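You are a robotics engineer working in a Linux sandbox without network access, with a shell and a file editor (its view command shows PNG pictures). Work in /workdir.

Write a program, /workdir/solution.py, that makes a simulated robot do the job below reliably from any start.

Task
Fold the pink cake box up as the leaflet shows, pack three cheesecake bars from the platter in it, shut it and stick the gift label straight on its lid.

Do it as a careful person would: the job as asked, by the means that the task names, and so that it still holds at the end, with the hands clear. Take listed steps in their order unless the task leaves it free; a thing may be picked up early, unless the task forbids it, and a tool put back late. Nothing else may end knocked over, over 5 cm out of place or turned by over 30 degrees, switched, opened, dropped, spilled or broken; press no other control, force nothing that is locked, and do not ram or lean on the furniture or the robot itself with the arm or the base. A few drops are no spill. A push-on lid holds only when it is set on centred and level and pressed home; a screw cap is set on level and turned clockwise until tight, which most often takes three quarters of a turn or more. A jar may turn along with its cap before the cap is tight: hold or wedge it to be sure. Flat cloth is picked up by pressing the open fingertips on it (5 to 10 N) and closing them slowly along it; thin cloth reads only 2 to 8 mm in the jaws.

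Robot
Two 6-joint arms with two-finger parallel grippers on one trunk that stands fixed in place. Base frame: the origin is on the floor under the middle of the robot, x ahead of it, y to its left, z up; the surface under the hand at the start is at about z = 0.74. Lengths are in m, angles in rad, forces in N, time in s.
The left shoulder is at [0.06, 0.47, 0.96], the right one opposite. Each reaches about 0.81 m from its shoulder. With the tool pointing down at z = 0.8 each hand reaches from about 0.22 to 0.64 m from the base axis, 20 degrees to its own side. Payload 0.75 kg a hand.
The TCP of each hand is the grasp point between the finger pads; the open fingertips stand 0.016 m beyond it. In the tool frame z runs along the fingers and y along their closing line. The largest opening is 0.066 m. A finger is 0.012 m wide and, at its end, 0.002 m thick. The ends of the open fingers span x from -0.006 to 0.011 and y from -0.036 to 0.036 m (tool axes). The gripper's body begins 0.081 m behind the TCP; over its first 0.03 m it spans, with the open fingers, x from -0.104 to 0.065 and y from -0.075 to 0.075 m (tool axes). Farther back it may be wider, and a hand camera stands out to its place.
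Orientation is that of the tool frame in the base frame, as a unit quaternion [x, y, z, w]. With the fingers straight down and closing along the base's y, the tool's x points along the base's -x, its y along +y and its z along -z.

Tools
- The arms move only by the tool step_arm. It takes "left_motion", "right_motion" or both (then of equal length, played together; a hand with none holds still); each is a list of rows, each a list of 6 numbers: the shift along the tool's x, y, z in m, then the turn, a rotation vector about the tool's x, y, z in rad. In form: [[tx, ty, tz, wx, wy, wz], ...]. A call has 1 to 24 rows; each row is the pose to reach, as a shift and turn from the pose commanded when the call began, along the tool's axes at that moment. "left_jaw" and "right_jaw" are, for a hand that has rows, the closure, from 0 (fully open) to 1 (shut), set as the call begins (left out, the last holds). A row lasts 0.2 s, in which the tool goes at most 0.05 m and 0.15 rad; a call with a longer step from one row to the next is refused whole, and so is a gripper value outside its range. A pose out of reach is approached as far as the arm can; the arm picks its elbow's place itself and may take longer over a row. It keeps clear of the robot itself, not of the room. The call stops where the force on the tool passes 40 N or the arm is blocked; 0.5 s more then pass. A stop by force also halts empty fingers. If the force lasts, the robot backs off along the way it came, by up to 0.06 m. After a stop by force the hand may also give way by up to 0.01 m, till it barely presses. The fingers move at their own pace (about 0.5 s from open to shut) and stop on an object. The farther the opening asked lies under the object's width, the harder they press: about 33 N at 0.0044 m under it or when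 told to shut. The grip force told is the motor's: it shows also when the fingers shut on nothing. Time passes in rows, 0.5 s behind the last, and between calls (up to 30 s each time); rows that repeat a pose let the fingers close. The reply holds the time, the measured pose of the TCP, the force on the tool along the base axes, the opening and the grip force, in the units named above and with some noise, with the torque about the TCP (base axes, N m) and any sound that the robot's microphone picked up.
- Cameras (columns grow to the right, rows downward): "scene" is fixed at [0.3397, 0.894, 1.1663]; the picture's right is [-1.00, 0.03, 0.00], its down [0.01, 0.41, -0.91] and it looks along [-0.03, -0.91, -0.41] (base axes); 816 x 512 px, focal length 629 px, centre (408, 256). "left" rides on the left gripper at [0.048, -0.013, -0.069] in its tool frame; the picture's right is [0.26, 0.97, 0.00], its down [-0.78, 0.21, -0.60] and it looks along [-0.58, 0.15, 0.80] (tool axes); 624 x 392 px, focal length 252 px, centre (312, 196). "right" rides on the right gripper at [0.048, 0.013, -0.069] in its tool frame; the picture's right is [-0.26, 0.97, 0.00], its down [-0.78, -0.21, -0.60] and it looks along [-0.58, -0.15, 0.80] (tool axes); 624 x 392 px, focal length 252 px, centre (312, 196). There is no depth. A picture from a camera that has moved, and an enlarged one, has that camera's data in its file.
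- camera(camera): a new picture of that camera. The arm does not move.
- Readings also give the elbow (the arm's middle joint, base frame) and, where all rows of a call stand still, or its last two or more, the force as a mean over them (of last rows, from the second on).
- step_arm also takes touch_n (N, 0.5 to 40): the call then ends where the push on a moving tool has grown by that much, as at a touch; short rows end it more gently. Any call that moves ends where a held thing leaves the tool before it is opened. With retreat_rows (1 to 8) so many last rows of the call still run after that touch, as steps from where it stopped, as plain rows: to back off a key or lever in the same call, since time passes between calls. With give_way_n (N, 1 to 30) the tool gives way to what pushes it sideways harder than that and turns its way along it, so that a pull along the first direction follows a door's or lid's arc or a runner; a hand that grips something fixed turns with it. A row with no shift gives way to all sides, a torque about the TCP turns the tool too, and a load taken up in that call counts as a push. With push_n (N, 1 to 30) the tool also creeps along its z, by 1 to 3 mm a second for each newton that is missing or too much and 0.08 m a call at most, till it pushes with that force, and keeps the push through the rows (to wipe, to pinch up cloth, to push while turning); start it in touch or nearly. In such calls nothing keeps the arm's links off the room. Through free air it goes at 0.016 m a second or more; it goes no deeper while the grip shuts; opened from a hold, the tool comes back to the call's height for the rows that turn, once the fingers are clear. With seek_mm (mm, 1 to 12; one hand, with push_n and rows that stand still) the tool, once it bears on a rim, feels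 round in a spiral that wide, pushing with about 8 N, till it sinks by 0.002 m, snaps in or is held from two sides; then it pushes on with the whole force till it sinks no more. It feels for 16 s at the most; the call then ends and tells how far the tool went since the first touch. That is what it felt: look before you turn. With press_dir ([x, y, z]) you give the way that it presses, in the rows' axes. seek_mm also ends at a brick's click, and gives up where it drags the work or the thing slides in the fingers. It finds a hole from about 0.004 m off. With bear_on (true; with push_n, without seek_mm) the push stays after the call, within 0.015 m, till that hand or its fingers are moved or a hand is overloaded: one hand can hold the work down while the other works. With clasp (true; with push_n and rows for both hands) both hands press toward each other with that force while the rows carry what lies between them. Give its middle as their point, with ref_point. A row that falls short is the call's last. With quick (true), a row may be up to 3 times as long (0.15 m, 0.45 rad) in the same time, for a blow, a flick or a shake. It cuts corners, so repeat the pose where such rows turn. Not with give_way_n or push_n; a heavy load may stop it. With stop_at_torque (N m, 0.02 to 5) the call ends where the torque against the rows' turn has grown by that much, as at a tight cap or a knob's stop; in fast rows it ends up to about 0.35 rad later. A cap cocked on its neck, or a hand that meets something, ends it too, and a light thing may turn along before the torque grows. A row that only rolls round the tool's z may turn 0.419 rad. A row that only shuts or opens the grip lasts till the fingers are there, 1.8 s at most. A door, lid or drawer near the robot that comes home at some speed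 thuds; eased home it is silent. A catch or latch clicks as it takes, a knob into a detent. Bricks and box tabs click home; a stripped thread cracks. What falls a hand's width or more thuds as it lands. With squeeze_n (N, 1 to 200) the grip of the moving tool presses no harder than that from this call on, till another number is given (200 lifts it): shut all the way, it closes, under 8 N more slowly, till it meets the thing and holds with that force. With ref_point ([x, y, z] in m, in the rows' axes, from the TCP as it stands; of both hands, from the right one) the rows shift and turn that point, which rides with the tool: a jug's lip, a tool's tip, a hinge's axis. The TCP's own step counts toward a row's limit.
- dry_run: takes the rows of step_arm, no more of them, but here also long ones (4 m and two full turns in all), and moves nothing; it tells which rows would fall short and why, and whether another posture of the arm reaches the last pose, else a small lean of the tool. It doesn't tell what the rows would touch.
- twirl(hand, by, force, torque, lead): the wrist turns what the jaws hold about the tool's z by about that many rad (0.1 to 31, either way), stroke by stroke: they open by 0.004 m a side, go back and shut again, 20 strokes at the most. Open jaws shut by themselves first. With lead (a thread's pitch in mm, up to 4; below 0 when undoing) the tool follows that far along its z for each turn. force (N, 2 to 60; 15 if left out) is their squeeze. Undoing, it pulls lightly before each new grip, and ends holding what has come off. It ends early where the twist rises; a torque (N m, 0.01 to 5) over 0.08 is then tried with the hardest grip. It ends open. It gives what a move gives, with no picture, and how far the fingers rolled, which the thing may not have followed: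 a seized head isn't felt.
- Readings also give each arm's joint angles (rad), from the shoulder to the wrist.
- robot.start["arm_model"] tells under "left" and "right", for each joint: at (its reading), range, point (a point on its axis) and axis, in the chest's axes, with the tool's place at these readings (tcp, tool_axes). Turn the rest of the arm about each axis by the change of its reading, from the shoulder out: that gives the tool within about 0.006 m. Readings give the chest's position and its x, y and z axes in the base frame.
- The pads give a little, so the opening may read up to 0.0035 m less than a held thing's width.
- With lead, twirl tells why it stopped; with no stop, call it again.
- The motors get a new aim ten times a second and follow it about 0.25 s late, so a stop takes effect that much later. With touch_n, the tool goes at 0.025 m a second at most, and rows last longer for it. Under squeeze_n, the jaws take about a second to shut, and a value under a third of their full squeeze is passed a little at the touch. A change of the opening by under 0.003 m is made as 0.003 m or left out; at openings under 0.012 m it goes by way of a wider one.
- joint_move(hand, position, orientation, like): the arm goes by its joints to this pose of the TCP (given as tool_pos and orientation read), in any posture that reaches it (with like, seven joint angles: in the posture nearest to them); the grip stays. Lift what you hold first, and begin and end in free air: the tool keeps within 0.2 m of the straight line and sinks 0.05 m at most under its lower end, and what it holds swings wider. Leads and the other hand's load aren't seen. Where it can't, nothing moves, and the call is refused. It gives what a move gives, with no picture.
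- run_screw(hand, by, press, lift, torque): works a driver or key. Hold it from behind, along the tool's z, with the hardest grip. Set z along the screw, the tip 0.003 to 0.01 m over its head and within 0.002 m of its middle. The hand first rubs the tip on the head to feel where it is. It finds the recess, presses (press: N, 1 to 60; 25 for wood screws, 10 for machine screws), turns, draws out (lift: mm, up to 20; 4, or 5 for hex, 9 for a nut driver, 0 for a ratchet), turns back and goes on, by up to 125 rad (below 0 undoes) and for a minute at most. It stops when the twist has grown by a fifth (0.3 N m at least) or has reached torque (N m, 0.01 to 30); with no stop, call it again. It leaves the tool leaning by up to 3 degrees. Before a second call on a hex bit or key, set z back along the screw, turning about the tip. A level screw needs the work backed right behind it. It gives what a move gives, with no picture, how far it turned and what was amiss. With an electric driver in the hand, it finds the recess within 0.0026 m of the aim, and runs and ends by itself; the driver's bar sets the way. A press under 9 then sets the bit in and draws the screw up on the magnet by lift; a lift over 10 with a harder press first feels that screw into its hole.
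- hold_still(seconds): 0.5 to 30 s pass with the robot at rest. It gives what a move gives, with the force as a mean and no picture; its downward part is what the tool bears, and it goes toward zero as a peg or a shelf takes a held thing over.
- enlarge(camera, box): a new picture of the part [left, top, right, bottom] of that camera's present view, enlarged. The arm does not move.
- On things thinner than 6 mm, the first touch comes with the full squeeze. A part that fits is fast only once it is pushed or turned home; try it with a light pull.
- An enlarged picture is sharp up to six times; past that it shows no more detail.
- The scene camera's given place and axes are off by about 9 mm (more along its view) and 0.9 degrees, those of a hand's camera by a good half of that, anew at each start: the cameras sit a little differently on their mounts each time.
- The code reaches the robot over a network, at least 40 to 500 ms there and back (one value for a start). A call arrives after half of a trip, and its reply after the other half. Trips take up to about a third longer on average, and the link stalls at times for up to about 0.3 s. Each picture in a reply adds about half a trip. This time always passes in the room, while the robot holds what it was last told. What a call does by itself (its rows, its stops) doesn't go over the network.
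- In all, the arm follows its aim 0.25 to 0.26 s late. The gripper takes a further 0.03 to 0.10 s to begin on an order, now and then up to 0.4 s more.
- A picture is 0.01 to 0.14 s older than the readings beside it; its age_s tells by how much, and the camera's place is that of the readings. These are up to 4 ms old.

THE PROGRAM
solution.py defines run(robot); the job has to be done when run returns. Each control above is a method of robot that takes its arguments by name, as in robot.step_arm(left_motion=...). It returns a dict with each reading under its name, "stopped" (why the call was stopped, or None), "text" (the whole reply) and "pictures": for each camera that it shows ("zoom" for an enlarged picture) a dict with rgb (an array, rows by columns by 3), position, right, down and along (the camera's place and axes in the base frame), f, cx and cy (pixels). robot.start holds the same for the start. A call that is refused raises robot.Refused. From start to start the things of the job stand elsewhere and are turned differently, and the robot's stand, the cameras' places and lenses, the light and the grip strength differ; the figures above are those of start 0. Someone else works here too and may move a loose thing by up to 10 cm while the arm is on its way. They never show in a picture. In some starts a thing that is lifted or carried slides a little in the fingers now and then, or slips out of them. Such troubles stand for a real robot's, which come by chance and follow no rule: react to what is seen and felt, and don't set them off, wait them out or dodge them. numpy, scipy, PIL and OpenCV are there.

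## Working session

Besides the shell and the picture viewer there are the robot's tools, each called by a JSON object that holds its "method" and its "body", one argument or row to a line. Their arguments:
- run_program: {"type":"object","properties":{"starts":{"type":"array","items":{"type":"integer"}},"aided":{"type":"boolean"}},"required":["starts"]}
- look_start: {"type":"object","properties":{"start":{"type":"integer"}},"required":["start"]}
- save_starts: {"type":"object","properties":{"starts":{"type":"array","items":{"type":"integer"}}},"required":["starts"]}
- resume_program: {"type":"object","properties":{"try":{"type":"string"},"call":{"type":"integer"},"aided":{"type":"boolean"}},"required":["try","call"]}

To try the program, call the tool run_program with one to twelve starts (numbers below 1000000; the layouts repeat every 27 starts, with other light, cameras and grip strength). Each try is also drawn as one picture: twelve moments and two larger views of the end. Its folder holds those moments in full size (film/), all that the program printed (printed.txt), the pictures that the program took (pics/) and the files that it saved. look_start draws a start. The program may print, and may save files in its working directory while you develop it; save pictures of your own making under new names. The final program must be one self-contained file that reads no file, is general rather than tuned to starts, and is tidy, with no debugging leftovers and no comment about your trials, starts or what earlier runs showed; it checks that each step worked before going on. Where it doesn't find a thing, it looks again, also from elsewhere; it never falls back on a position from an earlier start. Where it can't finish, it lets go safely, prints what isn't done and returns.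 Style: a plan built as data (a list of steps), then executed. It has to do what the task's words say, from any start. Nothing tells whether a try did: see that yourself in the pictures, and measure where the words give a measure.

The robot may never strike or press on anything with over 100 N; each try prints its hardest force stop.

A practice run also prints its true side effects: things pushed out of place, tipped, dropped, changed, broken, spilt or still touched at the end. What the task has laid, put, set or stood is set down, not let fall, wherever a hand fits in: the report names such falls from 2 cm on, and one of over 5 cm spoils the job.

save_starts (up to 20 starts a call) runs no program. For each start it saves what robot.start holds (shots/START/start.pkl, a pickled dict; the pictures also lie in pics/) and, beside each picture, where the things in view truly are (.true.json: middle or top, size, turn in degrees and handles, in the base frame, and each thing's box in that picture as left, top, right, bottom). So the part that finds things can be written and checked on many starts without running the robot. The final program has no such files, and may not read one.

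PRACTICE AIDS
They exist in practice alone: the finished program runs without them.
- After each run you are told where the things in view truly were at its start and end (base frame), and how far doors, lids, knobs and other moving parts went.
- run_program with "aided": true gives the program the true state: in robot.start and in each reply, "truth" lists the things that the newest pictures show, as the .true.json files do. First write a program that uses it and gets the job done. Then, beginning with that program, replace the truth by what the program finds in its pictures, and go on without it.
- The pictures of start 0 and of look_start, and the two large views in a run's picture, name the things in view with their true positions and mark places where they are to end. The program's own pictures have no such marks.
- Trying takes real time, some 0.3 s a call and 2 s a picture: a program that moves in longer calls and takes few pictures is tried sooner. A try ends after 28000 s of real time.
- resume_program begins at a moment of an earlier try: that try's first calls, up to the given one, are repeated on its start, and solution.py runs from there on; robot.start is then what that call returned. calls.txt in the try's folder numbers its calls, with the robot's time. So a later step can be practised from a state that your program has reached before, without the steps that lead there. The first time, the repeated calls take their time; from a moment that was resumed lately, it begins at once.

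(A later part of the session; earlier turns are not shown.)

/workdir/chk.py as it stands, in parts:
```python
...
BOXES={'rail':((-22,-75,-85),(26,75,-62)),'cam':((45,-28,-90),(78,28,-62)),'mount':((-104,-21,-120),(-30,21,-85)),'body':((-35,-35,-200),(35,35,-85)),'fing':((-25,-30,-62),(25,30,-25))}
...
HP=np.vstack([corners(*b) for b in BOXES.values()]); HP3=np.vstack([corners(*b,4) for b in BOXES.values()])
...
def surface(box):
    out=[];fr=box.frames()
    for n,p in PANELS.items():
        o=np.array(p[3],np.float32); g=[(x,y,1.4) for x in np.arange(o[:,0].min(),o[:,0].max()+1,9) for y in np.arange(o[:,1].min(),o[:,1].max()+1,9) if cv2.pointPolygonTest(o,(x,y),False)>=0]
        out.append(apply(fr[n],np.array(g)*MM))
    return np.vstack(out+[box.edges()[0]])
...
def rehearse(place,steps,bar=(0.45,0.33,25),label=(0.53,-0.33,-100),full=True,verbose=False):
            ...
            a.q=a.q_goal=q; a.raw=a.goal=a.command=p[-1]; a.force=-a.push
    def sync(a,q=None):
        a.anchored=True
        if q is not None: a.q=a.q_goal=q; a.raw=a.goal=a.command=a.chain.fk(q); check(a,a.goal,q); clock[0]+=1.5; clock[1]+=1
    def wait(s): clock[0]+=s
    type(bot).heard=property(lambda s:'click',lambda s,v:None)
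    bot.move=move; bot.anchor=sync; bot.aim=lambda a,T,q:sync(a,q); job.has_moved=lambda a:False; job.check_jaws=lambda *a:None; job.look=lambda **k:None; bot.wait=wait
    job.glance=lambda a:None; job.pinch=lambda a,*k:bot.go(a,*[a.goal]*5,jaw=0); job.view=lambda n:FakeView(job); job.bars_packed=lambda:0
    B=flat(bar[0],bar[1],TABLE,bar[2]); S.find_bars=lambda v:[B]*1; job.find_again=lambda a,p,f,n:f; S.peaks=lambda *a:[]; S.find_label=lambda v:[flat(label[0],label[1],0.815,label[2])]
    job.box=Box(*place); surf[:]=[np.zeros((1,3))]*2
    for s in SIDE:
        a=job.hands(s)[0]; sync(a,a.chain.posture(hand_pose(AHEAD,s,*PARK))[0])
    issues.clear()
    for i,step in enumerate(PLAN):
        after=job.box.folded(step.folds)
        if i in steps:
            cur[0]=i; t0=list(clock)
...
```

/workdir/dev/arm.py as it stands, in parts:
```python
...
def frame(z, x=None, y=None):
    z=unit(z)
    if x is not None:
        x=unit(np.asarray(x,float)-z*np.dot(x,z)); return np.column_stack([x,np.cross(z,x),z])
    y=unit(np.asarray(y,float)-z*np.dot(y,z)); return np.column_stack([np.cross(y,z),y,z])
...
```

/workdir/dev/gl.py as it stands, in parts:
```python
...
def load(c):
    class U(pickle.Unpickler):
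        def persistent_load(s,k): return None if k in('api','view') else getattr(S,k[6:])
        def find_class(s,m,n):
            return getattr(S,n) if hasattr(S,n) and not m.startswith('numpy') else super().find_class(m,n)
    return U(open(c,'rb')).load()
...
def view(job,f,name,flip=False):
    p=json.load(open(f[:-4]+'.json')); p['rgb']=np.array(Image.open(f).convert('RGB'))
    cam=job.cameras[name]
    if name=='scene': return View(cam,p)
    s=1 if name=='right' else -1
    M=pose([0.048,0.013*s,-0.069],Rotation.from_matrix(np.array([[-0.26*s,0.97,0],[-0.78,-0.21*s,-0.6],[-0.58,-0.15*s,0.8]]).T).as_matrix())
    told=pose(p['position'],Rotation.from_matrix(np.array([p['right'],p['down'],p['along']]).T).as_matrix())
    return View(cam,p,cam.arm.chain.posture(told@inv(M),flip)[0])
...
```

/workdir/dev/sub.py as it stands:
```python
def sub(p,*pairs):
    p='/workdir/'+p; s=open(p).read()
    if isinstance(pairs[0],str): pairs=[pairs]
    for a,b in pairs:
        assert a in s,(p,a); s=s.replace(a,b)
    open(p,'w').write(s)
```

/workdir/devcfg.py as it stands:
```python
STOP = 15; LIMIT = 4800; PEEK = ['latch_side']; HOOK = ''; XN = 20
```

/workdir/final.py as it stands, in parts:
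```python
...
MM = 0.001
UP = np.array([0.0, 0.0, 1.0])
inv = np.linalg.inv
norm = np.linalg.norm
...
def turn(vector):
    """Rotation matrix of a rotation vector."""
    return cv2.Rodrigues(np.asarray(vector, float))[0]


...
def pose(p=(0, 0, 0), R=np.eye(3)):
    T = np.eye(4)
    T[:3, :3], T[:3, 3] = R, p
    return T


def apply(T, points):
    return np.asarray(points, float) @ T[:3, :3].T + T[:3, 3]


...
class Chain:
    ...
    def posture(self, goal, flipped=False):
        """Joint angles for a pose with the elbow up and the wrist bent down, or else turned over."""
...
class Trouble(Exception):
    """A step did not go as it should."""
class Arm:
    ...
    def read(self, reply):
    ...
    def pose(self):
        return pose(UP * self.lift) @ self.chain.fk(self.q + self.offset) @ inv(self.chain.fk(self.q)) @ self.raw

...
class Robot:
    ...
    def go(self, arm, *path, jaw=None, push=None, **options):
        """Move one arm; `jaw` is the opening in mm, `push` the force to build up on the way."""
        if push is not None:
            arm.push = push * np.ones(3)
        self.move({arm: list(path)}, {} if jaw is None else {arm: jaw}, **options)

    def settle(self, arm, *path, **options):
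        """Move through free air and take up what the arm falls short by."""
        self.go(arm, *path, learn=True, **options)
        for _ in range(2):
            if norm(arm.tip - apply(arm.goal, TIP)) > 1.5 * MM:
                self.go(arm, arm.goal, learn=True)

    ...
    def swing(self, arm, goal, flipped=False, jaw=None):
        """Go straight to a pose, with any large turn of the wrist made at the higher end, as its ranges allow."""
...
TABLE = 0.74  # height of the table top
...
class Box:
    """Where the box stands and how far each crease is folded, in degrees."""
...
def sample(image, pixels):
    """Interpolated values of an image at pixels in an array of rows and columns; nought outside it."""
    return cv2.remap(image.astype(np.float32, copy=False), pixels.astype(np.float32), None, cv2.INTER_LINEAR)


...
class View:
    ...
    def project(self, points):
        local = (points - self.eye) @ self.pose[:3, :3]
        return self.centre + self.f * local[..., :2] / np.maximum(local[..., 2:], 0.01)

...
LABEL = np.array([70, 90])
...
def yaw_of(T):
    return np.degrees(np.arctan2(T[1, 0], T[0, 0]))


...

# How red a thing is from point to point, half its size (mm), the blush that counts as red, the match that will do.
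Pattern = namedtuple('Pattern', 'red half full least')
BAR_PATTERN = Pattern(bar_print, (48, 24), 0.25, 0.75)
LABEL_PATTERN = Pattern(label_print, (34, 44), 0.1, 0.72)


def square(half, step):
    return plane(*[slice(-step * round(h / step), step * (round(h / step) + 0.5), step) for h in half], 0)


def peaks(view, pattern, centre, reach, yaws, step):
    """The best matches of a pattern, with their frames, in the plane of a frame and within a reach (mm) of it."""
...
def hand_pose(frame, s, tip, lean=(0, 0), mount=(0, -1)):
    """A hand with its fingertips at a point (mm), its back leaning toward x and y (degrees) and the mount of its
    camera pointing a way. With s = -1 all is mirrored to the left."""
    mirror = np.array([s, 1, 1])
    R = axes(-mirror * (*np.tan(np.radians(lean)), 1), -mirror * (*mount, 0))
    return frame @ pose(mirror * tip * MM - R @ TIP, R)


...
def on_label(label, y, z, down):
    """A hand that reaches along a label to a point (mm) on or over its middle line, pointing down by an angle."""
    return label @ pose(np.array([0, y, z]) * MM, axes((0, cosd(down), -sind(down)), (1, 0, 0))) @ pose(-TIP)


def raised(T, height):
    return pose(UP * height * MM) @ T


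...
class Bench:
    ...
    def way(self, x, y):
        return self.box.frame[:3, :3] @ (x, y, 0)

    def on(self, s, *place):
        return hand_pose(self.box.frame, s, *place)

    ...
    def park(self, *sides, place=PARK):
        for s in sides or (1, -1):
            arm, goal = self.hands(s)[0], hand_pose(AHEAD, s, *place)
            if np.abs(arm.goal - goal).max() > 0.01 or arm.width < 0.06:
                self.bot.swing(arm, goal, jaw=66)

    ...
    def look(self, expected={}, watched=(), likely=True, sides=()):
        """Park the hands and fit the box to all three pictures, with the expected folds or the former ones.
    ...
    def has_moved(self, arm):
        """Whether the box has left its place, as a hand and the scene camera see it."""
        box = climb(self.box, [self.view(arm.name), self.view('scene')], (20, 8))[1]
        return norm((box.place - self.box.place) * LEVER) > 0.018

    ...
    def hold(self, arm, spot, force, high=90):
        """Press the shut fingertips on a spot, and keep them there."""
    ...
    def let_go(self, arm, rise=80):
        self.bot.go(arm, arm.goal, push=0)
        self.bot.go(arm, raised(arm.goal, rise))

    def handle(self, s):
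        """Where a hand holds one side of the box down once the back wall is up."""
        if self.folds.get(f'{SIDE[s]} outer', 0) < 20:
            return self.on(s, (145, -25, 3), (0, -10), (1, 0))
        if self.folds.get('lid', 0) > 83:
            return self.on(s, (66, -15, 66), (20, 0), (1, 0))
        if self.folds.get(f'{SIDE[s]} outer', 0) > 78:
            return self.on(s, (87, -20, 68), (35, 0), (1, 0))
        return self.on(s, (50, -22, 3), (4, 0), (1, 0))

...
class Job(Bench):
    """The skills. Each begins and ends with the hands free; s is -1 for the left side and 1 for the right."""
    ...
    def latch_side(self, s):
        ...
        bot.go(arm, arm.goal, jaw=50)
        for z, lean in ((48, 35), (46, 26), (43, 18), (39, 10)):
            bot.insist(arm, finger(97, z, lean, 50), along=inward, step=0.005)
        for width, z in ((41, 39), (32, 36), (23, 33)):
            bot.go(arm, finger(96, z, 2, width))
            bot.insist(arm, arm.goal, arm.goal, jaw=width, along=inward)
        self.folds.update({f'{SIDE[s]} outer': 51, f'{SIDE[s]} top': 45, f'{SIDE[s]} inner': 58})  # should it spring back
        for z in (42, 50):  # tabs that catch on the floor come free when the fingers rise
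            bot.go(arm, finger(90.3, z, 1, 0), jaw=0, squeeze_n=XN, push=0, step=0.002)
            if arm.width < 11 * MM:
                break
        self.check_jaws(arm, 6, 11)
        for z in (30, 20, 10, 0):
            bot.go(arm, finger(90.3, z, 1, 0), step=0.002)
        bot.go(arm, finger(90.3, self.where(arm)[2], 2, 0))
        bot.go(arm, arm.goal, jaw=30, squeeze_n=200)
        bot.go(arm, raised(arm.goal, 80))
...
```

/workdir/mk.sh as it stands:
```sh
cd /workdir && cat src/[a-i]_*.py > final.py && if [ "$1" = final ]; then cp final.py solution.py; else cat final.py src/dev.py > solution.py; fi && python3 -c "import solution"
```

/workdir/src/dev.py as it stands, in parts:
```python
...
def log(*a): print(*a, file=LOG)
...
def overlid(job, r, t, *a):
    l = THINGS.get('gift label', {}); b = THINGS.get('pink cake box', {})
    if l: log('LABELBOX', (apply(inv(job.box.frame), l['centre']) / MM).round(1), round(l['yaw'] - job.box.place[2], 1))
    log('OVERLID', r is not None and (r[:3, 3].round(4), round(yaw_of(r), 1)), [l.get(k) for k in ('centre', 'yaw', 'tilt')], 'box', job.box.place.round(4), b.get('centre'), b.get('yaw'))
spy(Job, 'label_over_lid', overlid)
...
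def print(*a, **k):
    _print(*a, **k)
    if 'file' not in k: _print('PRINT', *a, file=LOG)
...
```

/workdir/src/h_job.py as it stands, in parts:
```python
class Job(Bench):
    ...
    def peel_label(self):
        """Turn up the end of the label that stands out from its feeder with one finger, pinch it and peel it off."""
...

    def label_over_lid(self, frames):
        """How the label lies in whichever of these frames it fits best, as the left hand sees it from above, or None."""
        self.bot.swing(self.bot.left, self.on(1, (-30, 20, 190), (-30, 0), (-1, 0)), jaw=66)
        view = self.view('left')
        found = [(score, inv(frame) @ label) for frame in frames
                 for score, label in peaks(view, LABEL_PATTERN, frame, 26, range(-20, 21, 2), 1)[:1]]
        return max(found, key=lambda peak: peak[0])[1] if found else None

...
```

```bash
cd /workdir && for r in 089_start29 089_start33 089_start37 089_start38; do grep -E 'label_over_lid' runs/$r/log.txt | grep came | cut -c1-80; ls runs/$r/pics | grep png | sort -n | tail -12 | tr '\n' ' '; echo; done; cat mont.py
```

```text
  1333 came label_over_lid:1569<stick_label:1585 left
  1392 came label_over_lid:1569<stick_label:1601 left
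1502_right.png 1504_scene.png 1505_right.png 1507_scene.png 1508_right.png 1510_scene.png 1511_right.png 1513_scene.png 1514_right.png 1518_scene.png 1519_left.png 1520_right.png 
  1069 came label_over_lid:1569<stick_label:1585 left
  1129 came label_over_lid:1569<stick_label:1601 left
1155_scene.png 1157_scene.png 1159_scene.png 1161_scene.png 1163_scene.png 1165_scene.png 1167_scene.png 1169_scene.png 1170_left.png 1173_scene.png 1174_left.png 1175_right.png 
  1254 came label_over_lid:1569<stick_label:1585 left
  1317 came label_over_lid:1569<stick_label:1601 left
  1371 came label_over_lid:1569<stick_label:1585 left
  1433 came label_over_lid:1569<stick_label:1601 left
1464_scene.png 1466_scene.png 1468_scene.png 1470_scene.png 1472_scene.png 1474_scene.png 1476_scene.png 1478_scene.png 1479_left.png 1482_scene.png 1483_left.png 1484_right.png 
  1147 came label_over_lid:1569<stick_label:1585 left
  1207 came label_over_lid:1569<stick_label:1601 left
1235_scene.png 1237_scene.png 1239_scene.png 1241_scene.png 1243_scene.png 1245_scene.png 1247_scene.png 1249_scene.png 1250_left.png 1253_scene.png 1254_left.png 1255_right.png 
import sys,glob
from PIL import Image,ImageDraw
# usage: mont.py cols width files...
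cols=int(sys.argv[1]); w=int(sys.argv[2]); fs=sys.argv[3:]
ims=[Image.open(f).convert('RGB') for f in fs]
h=max(int(im.height*w/im.width) for im in ims)
rows=(len(ims)+cols-1)//cols
W=Image.new('RGB',(w*cols,h*rows))
for i,(f,im) in enumerate(zip(fs,ims)):
    im=im.resize((w,int(im.height*w/im.width)),Image.LANCZOS); ImageDraw.Draw(im).text((3,3),f.split('/')[-1],fill=(255,255,0))
    W.paste(im,(w*(i%cols),h*(i//cols)))
W.save('/tmp/m.png')
```

```bash
cd /workdir && for r in 089_start29 089_start33 089_start37 089_start38; do ls runs/$r/pics | grep left.png | sort -n | tail -16 | tr '\n' ' '; echo; done
```

```text
1147_left.png 1182_left.png 1225_left.png 1230_left.png 1268_left.png 1273_left.png 1307_left.png 1312_left.png 1337_left.png 1369_left.png 1383_left.png 1442_left.png 1446_left.png 1470_left.png 1495_left.png 1519_left.png 
787_left.png 822_left.png 862_left.png 867_left.png 902_left.png 947_left.png 952_left.png 990_left.png 995_left.png 1031_left.png 1036_left.png 1058_left.png 1096_left.png 1110_left.png 1170_left.png 1174_left.png 
1089_left.png 1135_left.png 1140_left.png 1178_left.png 1183_left.png 1216_left.png 1221_left.png 1246_left.png 1286_left.png 1300_left.png 1363_left.png 1367_left.png 1403_left.png 1417_left.png 1479_left.png 1483_left.png 
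876_left.png 912_left.png 950_left.png 955_left.png 989_left.png 1032_left.png 1037_left.png 1074_left.png 1079_left.png 1114_left.png 1119_left.png 1140_left.png 1176_left.png 1190_left.png 1250_left.png 1254_left.png 
```

```bash
cd /workdir && python3 mont.py 2 624 runs/089_start29/pics/{1383,1442}_left.png runs/089_start33/pics/{1110,1170}_left.png runs/089_start37/pics/{1300,1363}_left.png runs/089_start38/pics/{1190,1250}_left.png
```

```text
(no output)
```

View /tmp/m.png

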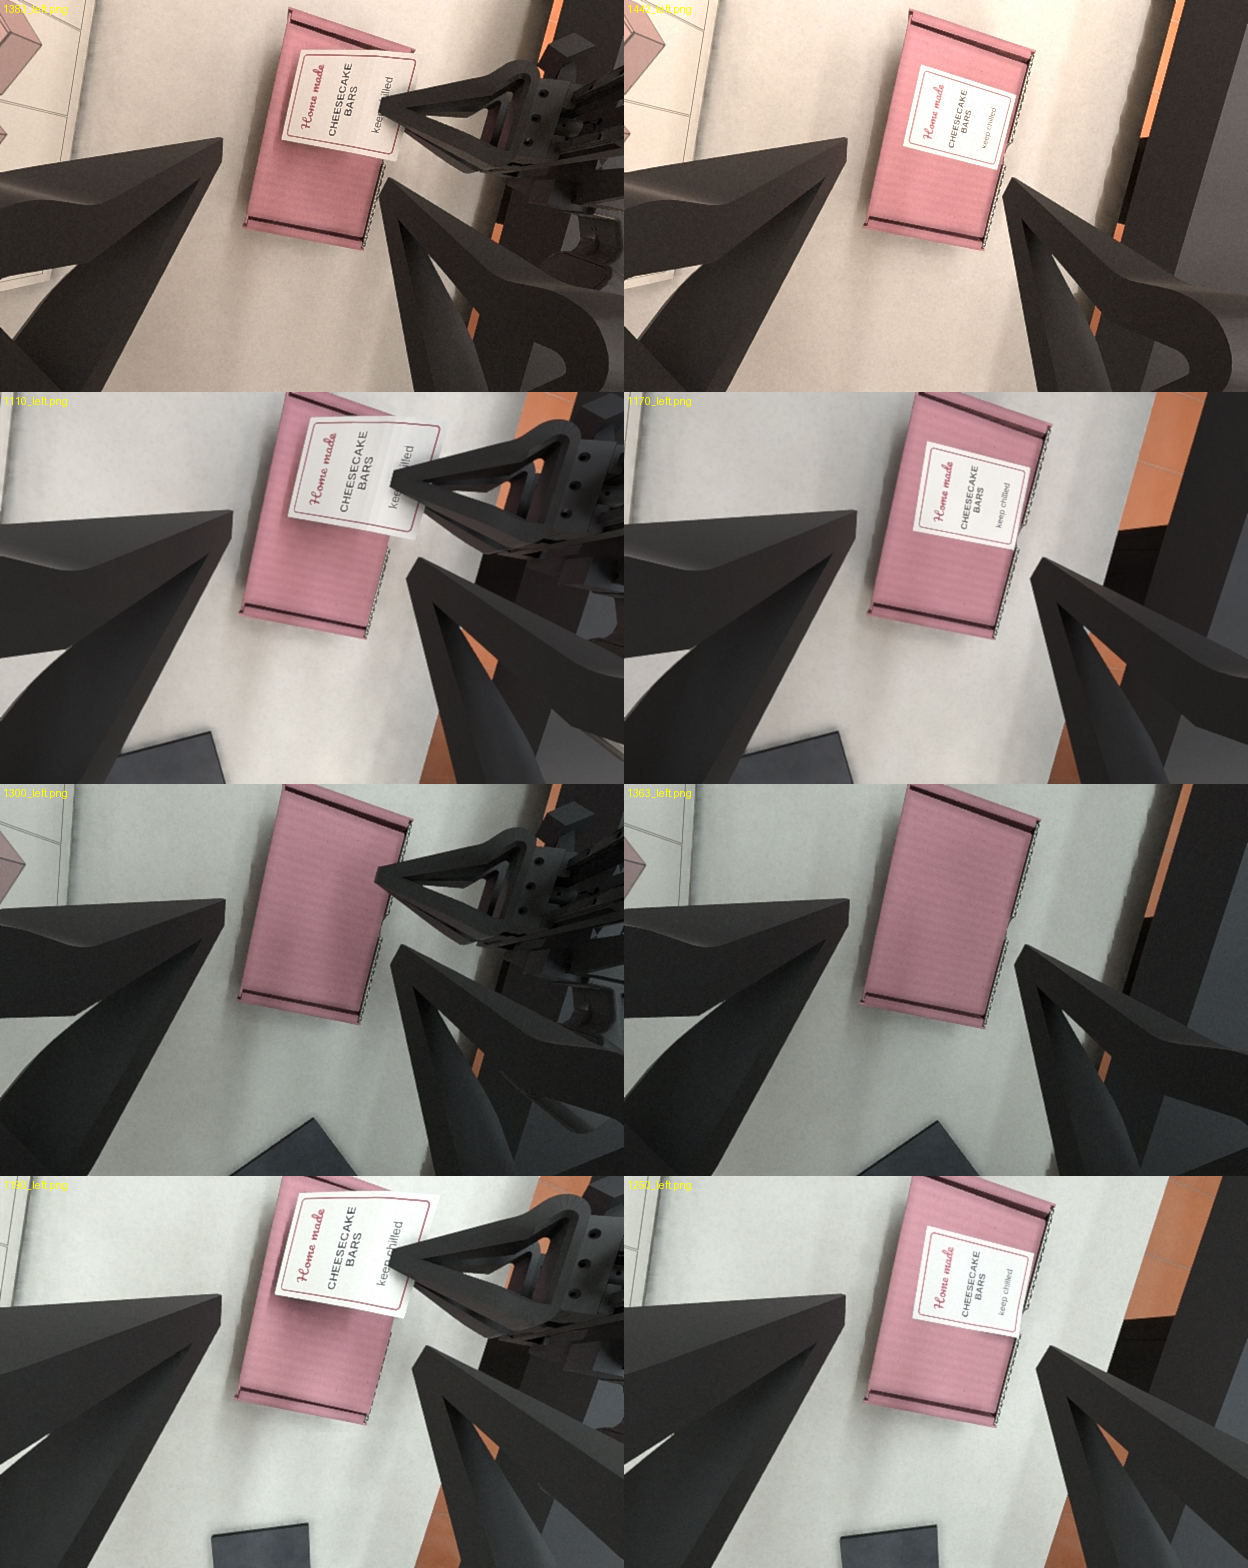

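```bash
cd /workdir && python3 - <<'EOF'
import sys; sys.path.insert(0,'dev')
from sub import sub
sub('src/h_job.py','squeeze_n=XN','squeeze_n=22')
sub('src/g_bench.py','''            return self.on(s, (145, -25, 3), (0, -10), (1, 0))
''','''            spot = self.on(s, (145, -25, 3), (0, -10), (1, 0))
            return spot if spot[0, 3] > 0.282 else self.on(s, (145, 0, 3), (18, 0), (1, 0))  # clear of the robot's stand
''')
sub('src/g_bench.py','self.on(s, (87, -20, 68), (35, 0), (1, 0))','self.on(s, (87, -24, 68), (35, -7), (1, 0))')
sub('src/e_things.py','''# How red a thing''','''def stuck_print(x, y):
    """The pink lid round the white label."""
    return (np.abs(x) > LABEL[0] / 2) | (np.abs(y) > LABEL[1] / 2)


# How red a thing''')
sub('src/e_things.py','''LABEL_PATTERN = Pattern(label_print, (34, 44), 0.1, 0.72)
''','''LABEL_PATTERN = Pattern(label_print, (34, 44), 0.1, 0.72)
STUCK_PATTERN = Pattern(stuck_print, (46, 50), 0.2, 0.72)
''')
EOF
cat > /tmp/lab.py <<'EOF'
import sys,pickle,json,glob,os,re,numpy as np
sys.path.insert(0,'/workdir')
from final import *
from PIL import Image
import final as S
def pic(p):
    d=json.load(open(p[:-4]+'.json')); d=d.get('camera',d) if isinstance(d.get('camera'),dict) else d
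    d['rgb']=np.array(Image.open(p).convert('RGB')); return d
print(json.load(open('runs/089_start29/pics/1442_left.json')))
EOF
sh mk.sh; rm -f log.txt; python3 /tmp/lab.py; cat dev/gl.py | head -40
```

```text
{'position': [0.4454, 0.0564, 1.0246], 'right': [-0.9779, -0.1686, 0.1237], 'down': [-0.1508, 0.9784, 0.1414], 'along': [-0.1448, 0.1196, -0.9822], 'f': 252.4, 'cx': 312.0, 'cy': 196.0, 'age_s': 0.111}
import sys,re,glob,pickle,json,numpy as np
sys.path.insert(0,'/workdir')
import final as S
from final import *
from PIL import Image
np.set_printoptions(suppress=True,linewidth=200)
def load(c):
    class U(pickle.Unpickler):
        def persistent_load(s,k): return None if k in('api','view') else getattr(S,k[6:])
        def find_class(s,m,n):
            return getattr(S,n) if hasattr(S,n) and not m.startswith('numpy') else super().find_class(m,n)
    return U(open(c,'rb')).load()
def ck(run,call):
    t=[l.split()[1] for l in open(f'runs/{run}/calls.txt') if l.split()[0]==str(call)][0]
    for c in glob.glob(f'ck/{float(t):.2f}_*'):
        d=load(c)
        if d[1]==call: return d
def view(job,f,name,flip=False):
    p=json.load(open(f[:-4]+'.json')); p['rgb']=np.array(Image.open(f).convert('RGB'))
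    cam=job.cameras[name]
    if name=='scene': return View(cam,p)
    s=1 if name=='right' else -1
    M=pose([0.048,0.013*s,-0.069],Rotation.from_matrix(np.array([[-0.26*s,0.97,0],[-0.78,-0.21*s,-0.6],[-0.58,-0.15*s,0.8]]).T).as_matrix())
    told=pose(p['position'],Rotation.from_matrix(np.array([p['right'],p['down'],p['along']]).T).as_matrix())
    return View(cam,p,cam.arm.chain.posture(told@inv(M),flip)[0])
if __name__=='__main__':
  for run in sys.argv[1:]:
    L=open(f'runs/{run}/log.txt').read().split('\n')
    pics=sorted(glob.glob(f'runs/{run}/pics/*.png'),key=lambda f:int(f.split('/')[-1].split('_')[0]))
    pics=[f for f in pics if int(f.split('/')[-1].split('_')[0])>0]
    k=-1; last=None; step=0; looked=False; out=[]
    off=None
    for i,l in enumerate(L):
        m=re.match(r'== call (\d+) .* next (\d+)',l)
        if m: last,step,looked=int(m[1]),int(m[2]),False
        if l.startswith('LOOK'): looked=True
        if re.match(r'\s+\d+ came ',l):
            k+=1
            name=l.split()[-1]
            if 'glance' in l and name!='scene' and step>=int(8) and not looked:
```

```bash
cd /workdir && cat > /tmp/lab.py <<'EOF'
import sys
sys.path.insert(0,'/workdir/dev')
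from gl import *
cases={'089_start29':(1383,1442),'089_start33':(1110,1170),'089_start37':(1300,1363,1417,1479),'089_start38':(1190,1250)}
for r in ('089_start36','089_start39','089_start40'):
    L=sorted(int(f.split('/')[-1].split('_')[0]) for f in glob.glob(f'runs/{r}/pics/*_left.png')); cases[r]=(L[-3],L[-2])
for run,ns in cases.items():
    T=open(f'runs/{run}/log.txt').read()
    call=int(re.findall(r'== call (\d+) .* next 24',T)[0])
    fs=sorted(glob.glob(f'runs/{run}/pics/*.png'))
    t=re.findall(r'== call (\d+) t=(\d+) next 24',T)[0]
    job=[d[2] for d in (load(c) for c in glob.glob(f'ck/{t[1]}.*')+glob.glob(f'ck/{int(t[1])-1}.*')) if d[1]==call][0]
    boxes=re.findall(r'OVERLID.*box \[([^\]]*)\] \[',T)
    for k,n in enumerate(ns):
        box=Box(*map(float,boxes[k].split())); goal=box.frame@pose(np.array([20,0,66])*MM)
        v=view(job,f'runs/{run}/pics/{n}_left.png','left')
        if k%2:
            for P in (LABEL_PATTERN,STUCK_PATTERN):
                r=peaks(v,P._replace(least=0.3),goal,26,range(-20,21,1),1)[:1]
                print(run,n,'stuck',[(round(float(s),2),((inv(goal)@f)[:2,3]/MM).round(1),round(yaw_of(inv(goal)@f),1)) for s,f in r])
        else:
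            hanging=lambda droop: goal @ pose([0, -0.022, 0.06], turn([-np.radians(droop), 0, 0])) @ pose([0, 0.031, 0])
            print(run,n,'pink',sample(v.pink,v.project(apply(hanging(32),square((15,10),3)*MM))).mean().round(2))
            for d in range(20,50,4):
                r=peaks(v,LABEL_PATTERN._replace(least=0.3),hanging(d),26,range(-10,11,1),1)[:1]
                print('      ',d,[(round(float(s),2),((inv(hanging(d))@f)[:2,3]/MM).round(1),round(yaw_of(inv(hanging(d))@f),1)) for s,f in r])
EOF
python3 /tmp/lab.py
```

```text
089_start29 1383 pink 0.0
       20 [(0.53, array([-2.9, -6.1]), np.float64(1.0))]
       24 [(0.57, array([-2.9, -5.1]), np.float64(1.0))]
       28 [(0.64, array([-2., -3.]), np.float64(0.0))]
       32 [(0.75, array([-2., -1.]), np.float64(0.0))]
       36 [(0.77, array([-1.,  1.]), np.float64(-1.0))]
       40 [(0.72, array([0.2, 4. ]), np.float64(-3.0))]
       44 [(0.68, array([0.2, 7. ]), np.float64(-2.0))]
       48 [(0.68, array([ 0.6, 11. ]), np.float64(-3.0))]
089_start29 1442 stuck [(0.57, array([-5.1, -4.9]), np.float64(-1.0))]
089_start29 1442 stuck [(0.91, array([-5.1, -2.9]), np.float64(-1.0))]
089_start33 1110 pink 0.0
       20 [(0.54, array([  1.2, -11. ]), np.float64(1.0))]
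       24 [(0.57, array([  2., -11.]), np.float64(0.0))]
       28 [(0.64, array([ 2., -9.]), np.float64(0.0))]
       32 [(0.73, array([ 2.9, -7.1]), np.float64(-1.0))]
       36 [(0.76, array([ 2.8, -5.1]), np.float64(-2.0))]
       40 [(0.71, array([ 3.8, -3.3]), np.float64(-4.0))]
       44 [(0.68, array([ 5. , -0.4]), np.float64(-5.0))]
       48 [(0.67, array([5.3, 3.6]), np.float64(-4.0))]
089_start33 1170 stuck [(0.74, array([-3.6, -7.2]), np.float64(3.0))]
089_start33 1170 stuck [(0.83, array([-3.8, -4.2]), np.float64(3.0))]
089_start37 1300 pink 1.0
       20 []
       24 []
       28 []
       32 []
       36 []
       40 []
       44 []
       48 []
089_start37 1363 stuck []
089_start37 1363 stuck []
089_start37 1417 pink 0.0
       20 [(0.53, array([-1., -6.]), np.float64(0.0))]
       24 [(0.57, array([-1., -6.]), np.float64(0.0))]
       28 [(0.64, array([-1., -4.]), np.float64(0.0))]
       32 [(0.75, array([-0., -1.]), np.float64(-1.0))]
       36 [(0.78, array([1.1, 0.9]), np.float64(-3.0))]
       40 [(0.73, array([2.3, 4.8]), np.float64(-4.0))]
       44 [(0.69, array([2.7, 7.8]), np.float64(-5.0))]
       48 [(0.67, array([ 2.8, 11.8]), np.float64(-4.0))]
089_start37 1479 stuck [(0.79, array([-4.5, -9.2]), np.float64(3.0))]
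089_start37 1479 stuck [(0.78, array([-4.6, -8.3]), np.float64(3.0))]
089_start38 1190 pink 0.0
       20 [(0.49, array([ 2.4, 18.1]), np.float64(2.0))]
       24 [(0.5, array([ 2.9, -4.1]), np.float64(-1.0))]
       28 [(0.56, array([ 2.9, -3.1]), np.float64(-1.0))]
       32 [(0.68, array([ 4. , -0.1]), np.float64(-1.0))]
       36 [(0.71, array([5.1, 1.8]), np.float64(-2.0))]
       40 [(0.67, array([5.4, 5.6]), np.float64(-4.0))]
       44 [(0.64, array([6.6, 8.6]), np.float64(-4.0))]
       48 [(0.63, array([ 7. , 13.5]), np.float64(-4.0))]
089_start38 1250 stuck [(0.77, array([ -4.5, -10.2]), np.float64(3.0))]
089_start38 1250 stuck [(0.77, array([-4.6, -7.3]), np.float64(3.0))]
089_start36 1160 pink 0.0
       20 [(0.53, array([ 4.1, -6.9]), np.float64(1.0))]
       24 [(0.55, array([ 4.1, -5.9]), np.float64(1.0))]
       28 [(0.61, array([ 4., -4.]), np.float64(0.0))]
       32 [(0.72, array([ 5., -2.]), np.float64(0.0))]
       36 [(0.76, array([6. , 0.9]), np.float64(-1.0))]
       40 [(0.71, array([7.3, 4.6]), np.float64(-3.0))]
       44 [(0.68, array([7.3, 7.8]), np.float64(-2.0))]
       48 [(0.67, array([ 7.7, 12.6]), np.float64(-3.0))]
089_start36 1223 stuck [(0.72, array([-2.9, -5.1]), np.float64(1.0))]
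089_start36 1223 stuck [(0.85, array([-2.9, -3.1]), np.float64(1.0))]
089_start39 1216 pink 0.0
       20 [(0.57, array([-0.9, -8. ]), np.float64(1.0))]
       24 [(0.62, array([-0.9, -7. ]), np.float64(1.0))]
       28 [(0.68, array([-0.9, -5. ]), np.float64(1.0))]
       32 [(0.78, array([-0.1, -3. ]), np.float64(-1.0))]
       36 [(0.77, array([ 1., -1.]), np.float64(-2.0))]
       40 [(0.71, array([1.1, 1.9]), np.float64(-3.0))]
       44 [(0.68, array([1.1, 4. ]), np.float64(-2.0))]
       48 [(0.67, array([2.4, 7.9]), np.float64(-3.0))]
089_start39 1279 stuck [(0.78, array([-1., -4.]), np.float64(0.0))]
089_start39 1279 stuck [(0.89, array([-1., -3.]), np.float64(0.0))]
089_start40 1272 pink 0.0
       20 [(0.57, array([ 0., -2.]), np.float64(1.0))]
       24 [(0.62, array([ 0., -1.]), np.float64(1.0))]
       28 [(0.69, array([1., 1.]), np.float64(-0.0))]
       32 [(0.8, array([1.1, 4. ]), np.float64(-1.0))]
       36 [(0.77, array([2.2, 6.9]), np.float64(-2.0))]
       40 [(0.72, array([3.5, 9.8]), np.float64(-3.0))]
       44 [(0.69, array([ 3.7, 13.8]), np.float64(-3.0))]
       48 [(0.68, array([ 4. , 18.8]), np.float64(-3.0))]
089_start40 1335 stuck [(0.79, array([-1., -4.]), np.float64(-0.0))]
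089_start40 1335 stuck [(0.89, array([-1., -3.]), np.float64(-0.0))]
```

```bash
cd /workdir && python3 - <<'EOF'
import sys; sys.path.insert(0,'dev')
from sub import sub
s=open('src/h_job.py').read()
i=s.index('    def label_over_lid(')
s=s[:i]+'''    def label_over_lid(self, pattern, frame):
        """How the label lies off a frame, as the left hand sees it from above."""
        self.bot.swing(self.bot.left, self.on(1, (-30, 20, 190), (-30, 0), (-1, 0)), jaw=66)
        for _, label in peaks(self.view('left'), pattern._replace(least=0.5), frame, 26, range(-20, 21), 1):
            return inv(frame) @ label
        raise Trouble('the label is not over the lid')

    def stick_label(self):
        """Lay the label on the lid, far end first, hold it down while the right hand lets go, and dab it on."""
        bot, (left, right) = self.bot, self.bot.arms
        self.peel_label()
        if self.has_moved(left):
            self.look(sides=(-1,))
        self.checked = True
        goal = self.box.frame @ pose(np.array([20, 0, 66]) * MM)
        hanging = goal @ pose([0, -0.017, 0.06], turn([-np.radians(32), 0, 0])) @ pose([0, 0.031, 0])
        bot.swing(right, on_label(goal, -20, 120, 25))
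        bot.settle(right, on_label(goal, -17, 60, 25))
        aim = goal @ inv(self.label_over_lid(LABEL_PATTERN, hanging))
        bot.settle(right, on_label(aim, -17, 55, 25))
        bot.go(right, on_label(aim, -17, 38, 25), on_label(aim, -22, 22, 28), on_label(aim, -25, 9, 35), step=0.004)
        self.hold(left, self.on(1, (15, 25, 68), (-30, 0), (-1, 0)), 10)
        bot.go(right, right.goal, right.goal, jaw=12)
        bot.go(right, on_label(aim, -40, 6, 35), on_label(goal, -62, 6, 35), step=0.004, push=self.way(0, -3))
        bot.go(right, on_label(goal, -62, 60, 40), push=0)
        self.park(1)
        self.let_go(left, 12)
        for y in (37, 7, -7, -22, -37):
            spot = self.on(1, (20, y, 66), (-10, 0), (-1, 0))
            bot.go(left, raised(spot, 12), spot, step=0.008)
            bot.go(left, spot, push=-6 * UP)
            bot.go(left, raised(spot, 12), push=0)
        bot.go(left, raised(left.goal, 70))
        self.labelled = abs(yaw_of(self.label_over_lid(STUCK_PATTERN, goal))) < 10
'''
open('src/h_job.py','w').write(s)
sub('src/dev.py',"log('OVERLID', r is not None and (r[:3, 3].round(4)","log('OVERLID', r is not None and (r[:3, 3].round(4)")
sub('chk.py',"S.peaks=lambda *a:[]","S.peaks=lambda v,p,f,*a:[(1,f)]")
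EOF
sh mk.sh; rm -f log.txt; ALL=1 PAD=8 python3 chk.py all 18 19 20 23 2>&1 | cut -c1-150 | grep -v "^     BOX1" | head -50; python3 chk.py all 18 19 20 23 24; python3 chk.py corners 18 19 20 23 24; python3 chk.py at 0.309 0 -98 6
```

```text
18 fold the tuck 57 s 28 calls
     STRETCH right park: self.bot.swing(arm, goal, jaw=66) [ 0.33 -0.18  2.86 -0.78 -1.17 -0.98]
19 turn the left wing 60 s 27 calls
     STRETCH left park: self.bot.swing(arm, goal, jaw=66) [ 0.58 -0.36  2.88 -0.37 -0.82  0.17]
20 turn the right wing 60 s 27 calls
     BOX0 left hold: bot.go(arm, raised(spot, 2)) ['rail']
     BOX0 left hold: bot.go(arm, arm.goal, arm.goal, push=-force * UP) ['rail']
     STRETCH right park: self.bot.swing(arm, goal, jaw=66) [ 0.58 -0.36  2.88 -0.37 -0.82  0.17]
     BOX0 left let_go: self.bot.go(arm, arm.goal, push=0) ['rail']
23 shut the lid 49 s 26 calls
     BOX0 right shut: bot.go(right, on_tuck(max(lid, start), tuck, width), jaw=wid ['rail']
     BOX0 right shut: bot.go(right, on_tuck(max(lid, start), 135, 30), step=0.006, ['rail']
     BOX0 right shut: bot.go(right, straddle(finger(y, z - drop, lean), -backward, ['rail']
     BOX0 right shut: bot.go(right, finger(-42, 66, 0), step=0.005) ['rail']
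     BOX0 right shut: bot.go(right, right.goal, right.goal, push=-12 * UP) ['rail']
     BOX0 right let_go: self.bot.go(arm, arm.goal, push=0) ['rail']
     BOX0 right let_go: self.bot.go(arm, raised(arm.goal, rise)) ['rail']
     BOX0 right park: self.bot.swing(arm, goal, jaw=66) ['rail']
18 fold the tuck 57 s 28 calls
     STRETCH right park: self.bot.swing(arm, goal, jaw=66) [ 0.33 -0.18  2.86 -0.78 -1.17 -0.98]
19 turn the left wing 60 s 27 calls
     STRETCH left park: self.bot.swing(arm, goal, jaw=66) [ 0.58 -0.36  2.88 -0.37 -0.82  0.17]
20 turn the right wing 60 s 27 calls
     STRETCH right park: self.bot.swing(arm, goal, jaw=66) [ 0.58 -0.36  2.88 -0.37 -0.82  0.17]
     BOX0 left park: self.bot.swing(arm, goal, jaw=66) ['tips']
     BOX1 left park: self.bot.swing(arm, goal, jaw=66) ['tips']
23 shut the lid 49 s 26 calls
     BOX0 right park: self.bot.swing(arm, goal, jaw=66) ['rail']
24 stick the label on 85 s 43 calls
18
      fold the tuck
      [0.329, -0.037, -94.5] STRETCH:r
      [0.329, 0.037, -94.5] STRETCH:r
      [0.329, 0.037, -85.5] STRETCH:r
      [0.371, -0.037, -94.5] STRETCH:r
      [0.371, 0.037, -94.5] STRETCH:r
19
      turn the left wing
      [0.329, -0.037, -94.5] STRETCH:l
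      [0.329, -0.037, -85.5] STRETCH:l
      [0.329, 0.037, -94.5] STRETCH:l
      [0.329, 0.037, -85.5] STRETCH:l
      [0.371, -0.037, -94.5] STRETCH:l
      [0.371, -0.037, -85.5] STRETCH:l
      [0.371, 0.037, -85.5] STRETCH:l
20
      turn the right wing
      [0.329, -0.037, -94.5] STRETCH:r
      [0.329, -0.037, -85.5] STRETCH:r
      [0.329, 0.037, -94.5] STRETCH:r
      [0.329, 0.037, -85.5] STRETCH:r
      [0.371, -0.037, -94.5] STRETCH:r
      [0.371, 0.037, -94.5] STRETCH:r
      [0.371, 0.037, -85.5] STRETCH:r
23
      shut the lid
      [0.371, 0.037, -85.5] UNREACH:r
24
      stick the label on
      [0.427, 0.005, -97.5] UNREACH:l
6 fold the left back ear 67 s 28 calls
     TRUNK left fold_back_ear: bot.go(arm, raised(drawn_back(ear(88), 30), 20), raised(draw [0.138 0.137 0.999]
     TRUNK left park: self.bot.swing(arm, goal, jaw=66) [0.138 0.137 0.999]
```

```bash
cd /workdir && cat > /tmp/cl.py <<'EOF'
import sys; sys.path.insert(0,'/workdir')
from chk import *
def gap(T,pts):
    l=apply(inv(T),pts)/MM; o={}
    for n,(lo,hi) in BOXES.items():
        if n=='fing': continue
        d=np.maximum(np.maximum(np.array(lo)-l,l-np.array(hi)),0); o[n]=norm(d,axis=1).min()
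    return min(o.values())
base={'front':90,'back':90,**{f'{n} {p}':90 for n in('left','right') for p in('outer','top','inner','front ear','back ear')},'tuck':59}
for h in (((87,-20,68),(35,0)),((87,-24,68),(35,-7)),((87,-24,68),(40,-7)),((87,-24,68),(40,-12)),((87,-28,68),(35,-12)),((87,-28,68),(42,-10))):
    row=[]
    for lid in (-3,3,10):
        r=[]
        for w in (0,15,35,54,65,85):
            b=Box(0.348,0,-90,{**base,'lid':lid,'left wing':w,'right wing':w}); T=hand_pose(b.frame,-1,*h,(1,0))
            S_=surface(b); r.append(round(gap(T,S_[S_[:,2]>TABLE+0.07])))
        row.append(r)
    P=apply(T,HP); low=P[(P[:,2]<TABLE+0.125),0]
    print(h,row,'nearest low x',low.min().round(3) if len(low) else None,'lowest',(P[:,2].min()-TABLE).round(3))
EOF
python3 /tmp/cl.py; grep -h '^== call' runs/089_start3[3679]/log.txt | grep -E 'next (18|20|21|23)' | sed 's/.*next//' | cut -c1-150
```

```text
((87, -20, 68), (35, 0)) [[5, 0, 0, 1, 9, 10], [0, 0, 0, 1, 7, 9], [0, 0, 0, 1, 1, 1]] nearest low x 0.253 lowest 0.085
((87, -24, 68), (35, -7)) [[17, 4, 0, 1, 9, 19], [10, 0, 0, 2, 9, 17], [0, 0, 0, 6, 6, 6]] nearest low x 0.244 lowest 0.081
((87, -24, 68), (40, -7)) [[17, 4, 0, 7, 16, 22], [10, 0, 0, 7, 15, 21], [0, 0, 0, 8, 11, 11]] nearest low x 0.242 lowest 0.074
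((87, -24, 68), (40, -12)) [[23, 10, 0, 6, 15, 29], [16, 2, 1, 7, 15, 25], [6, 0, 3, 10, 16, 16]] nearest low x 0.238 lowest 0.073
((87, -28, 68), (35, -12)) [[28, 14, 0, 4, 9, 27], [20, 6, 1, 6, 11, 25], [10, 0, 3, 10, 14, 15]] nearest low x 0.232 lowest 0.079
((87, -28, 68), (42, -10)) [[25, 12, 0, 9, 18, 30], [17, 4, 0, 9, 18, 27], [8, 0, 3, 11, 19, 19]] nearest low x 0.236 lowest 0.068
 18:fold the tuck | F=90 B=89 LFE=90 LBE=90 LO=90 LT=85 LI=94 RFE=90 RBE=90 RO=90 RT=87 RI=93 | 0.331 0.001 -90 tilt 0
 20:turn the right wing | F=90 B=89 T=60 LFE=90 LBE=90 LW=61 LO=90 LT=85 LI=94 RFE=90 RBE=90 RO=90 RT=87 RI=93 | 0.333 0.000 -91 tilt 0
 21:fold the left wing | F=90 B=89 T=60 LFE=90 LBE=90 LW=56 LO=90 LT=85 LI=94 RFE=90 RBE=90 RW=61 RO=90 RT=86 RI=93 | 0.333 0.000 -90 tilt 0
 23:shut the lid | F=90 B=90 T=60 LFE=90 LBE=90 LW=81 LO=90 LT=85 LI=94 RFE=90 RBE=90 RW=81 RO=90 RT=86 RI=93 | 0.333 0.000 -90 tilt 0
 18:fold the tuck | F=90 B=89 LFE=90 LBE=90 LO=90 LT=86 LI=94 RFE=90 RBE=90 RO=90 RT=87 RI=92 | 0.340 0.016 -91 tilt 0
 20:turn the right wing | F=90 B=89 T=62 LFE=90 LBE=90 LW=62 LO=90 LT=85 LI=94 RFE=90 RBE=90 RO=90 RT=87 RI=92 | 0.342 0.015 -91 tilt 0
 21:fold the left wing | F=90 B=89 T=62 LFE=90 LBE=90 LW=53 LO=90 LT=85 LI=94 RFE=90 RBE=90 RW=62 RO=90 RT=87 RI=92 | 0.344 0.016 -91 tilt 0
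 23:shut the lid | F=90 B=90 T=62 LFE=90 LBE=90 LW=82 LO=90 LT=85 LI=94 RFE=90 RBE=90 RW=87 RO=90 RT=87 RI=92 | 0.345 0.016 -90 tilt 0
 18:fold the tuck | F=89 B=89 LFE=90 LBE=90 LO=90 LT=87 LI=93 RFE=90 RBE=90 RO=90 RT=88 RI=91 | 0.354 -0.015 -91 tilt 0
 20:turn the right wing | F=90 B=89 T=62 LFE=90 LBE=90 LW=62 LO=90 LT=87 LI=93 RFE=90 RBE=90 RO=90 RT=88 RI=91 | 0.355 -0.015 -92 tilt 0
 21:fold the left wing | F=90 B=89 T=62 LFE=90 LBE=90 LW=60 LO=90 LT=87 LI=93 RFE=90 RBE=90 RW=62 RO=90 RT=88 RI=91 | 0.355 -0.015 -91 tilt 0
 23:shut the lid | F=90 B=90 T=61 LFE=90 LBE=90 LW=81 LO=90 LT=86 LI=93 RFE=90 RBE=90 RW=87 RO=90 RT=88 RI=91 | 0.354 -0.015 -91 tilt 0
 18:fold the tuck | F=89 B=89 LFE=90 LBE=90 LO=90 LT=84 LI=95 RFE=90 RBE=90 RO=90 RT=85 RI=94 | 0.338 -0.023 -87 tilt 0
 20:turn the right wing | F=90 B=90 T=59 LFE=90 LBE=90 LW=62 LO=90 LT=84 LI=95 RFE=90 RBE=90 RO=90 RT=85 RI=94 | 0.339 -0.024 -88 tilt 0
 21:fold the left wing | F=90 B=90 T=59 LFE=90 LBE=90 LW=49 LO=90 LT=84 LI=95 RFE=90 RBE=90 RW=62 RO=90 RT=85 RI=94 | 0.342 -0.022 -89 tilt 0
 23:shut the lid | F=90 B=90 T=59 LFE=90 LBE=90 LW=81 LO=90 LT=84 LI=95 RFE=90 RBE=90 RW=80 RO=90 RT=85 RI=95 | 0.343 -0.022 -89 tilt 0
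```

```bash
cd /workdir && python3 - <<'EOF'
import sys; sys.path.insert(0,'dev')
from sub import sub
sub('src/g_bench.py','self.on(s, (87, -24, 68), (35, -7), (1, 0))','self.on(s, (87, -26, 68), (35, -12), (1, 0))')
EOF
echo "STOP = 99; LIMIT = 5400; PEEK = []; HOOK = ''" > devcfg.py; sh mk.sh; rm -f log.txt; python3 chk.py corners 18 19 20 23 | grep -v 'STRETCH:[lr]$'
```

```text
18
      fold the tuck
      [0.329, -0.037, -85.5] SINGULAR:l
      [0.371, -0.037, -85.5] SINGULAR:l
19
      turn the left wing
20
      turn the right wing
      [0.371, -0.037, -85.5] SINGULAR:l
23
      shut the lid
      [0.329, -0.037, -85.5] SINGULAR:l
      [0.329, 0.037, -85.5] SINGULAR:l
      [0.371, -0.037, -85.5] SINGULAR:l
      [0.371, 0.037, -85.5] UNREACH:r
```

```bash
cd /workdir && cat >> /tmp/cl.py <<'EOF'
print()
job=Job(Api())
import itertools
for h in (((87,-20,68),(35,0)),((87,-24,68),(35,-7)),((87,-26,68),(35,-12)),((87,-32,68),(35,-4)),((87,-36,68),(35,0)),((87,-32,68),(33,-6))):
    o=[]
    for c in [(0.348,0,-90)]+list(itertools.product((0.329,0.371),(-0.037,0.037),(-94.5,-85.5))):
        T=hand_pose(Box(*c).frame,-1,*h,(1,0))
        o.append(min(job.bot.left.chain.posture(raised(T,z))[0][4] for z in (0,45,80)))
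    row=[]
    for lid in (-3,3):
        r=[]
        for w in (0,54,60,65,85):
            b=Box(0.348,0,-90,{**base,'lid':lid,'left wing':w,'right wing':w}); T=hand_pose(b.frame,-1,*h,(1,0))
            S_=surface(b); r.append(round(gap(T,S_[S_[:,2]>TABLE+0.07])))
        row.append(r)
    print(h,np.round(o,2),row)
EOF
python3 /tmp/cl.py | tail -6
```

```text
((87, -20, 68), (35, 0)) [0.49 0.53 0.37 0.56 0.41 0.6  0.45 0.63 0.48] [[5, 1, 5, 9, 10], [0, 1, 5, 7, 9]]
((87, -24, 68), (35, -7)) [0.35 0.38 0.23 0.42 0.28 0.46 0.3  0.49 0.34] [[17, 1, 5, 9, 19], [10, 2, 5, 9, 17]]
((87, -26, 68), (35, -12)) [0.25 0.27 0.12 0.33 0.2  0.35 0.2  0.4  0.25] [[26, 4, 6, 9, 27], [18, 6, 8, 11, 23]]
((87, -32, 68), (35, -4)) [0.4  0.42 0.27 0.46 0.32 0.5  0.35 0.53 0.39] [[22, 2, 6, 9, 21], [14, 1, 5, 9, 18]]
((87, -36, 68), (35, 0)) [0.47 0.5  0.34 0.53 0.39 0.57 0.42 0.6  0.45] [[21, 1, 5, 9, 18], [13, 1, 5, 9, 16]]
((87, -32, 68), (33, -6)) [0.35 0.38 0.24 0.41 0.27 0.46 0.32 0.48 0.34] [[24, 0, 2, 6, 23], [17, 2, 4, 7, 19]]
```

```bash
cd /workdir && python3 - <<'EOF'
import sys; sys.path.insert(0,'dev')
from sub import sub
sub('src/g_bench.py','self.on(s, (87, -26, 68), (35, -12), (1, 0))','self.on(s, (87, -31, 68), (35, -4), (1, 0))')
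EOF
sh mk.sh; rm -f log.txt; python3 chk.py corners 18 19 20 23 | grep -v 'STRETCH:[lr]$'; python3 - <<'EOF'
import json,glob
for s in (27,28,29,30,31,32,34,35): print(s, s%27)
EOF
```

```text
18
      fold the tuck
19
      turn the left wing
20
      turn the right wing
23
      shut the lid
      [0.371, 0.037, -85.5] UNREACH:r
27 0
28 1
29 2
30 3
31 4
32 5
34 7
35 8
```

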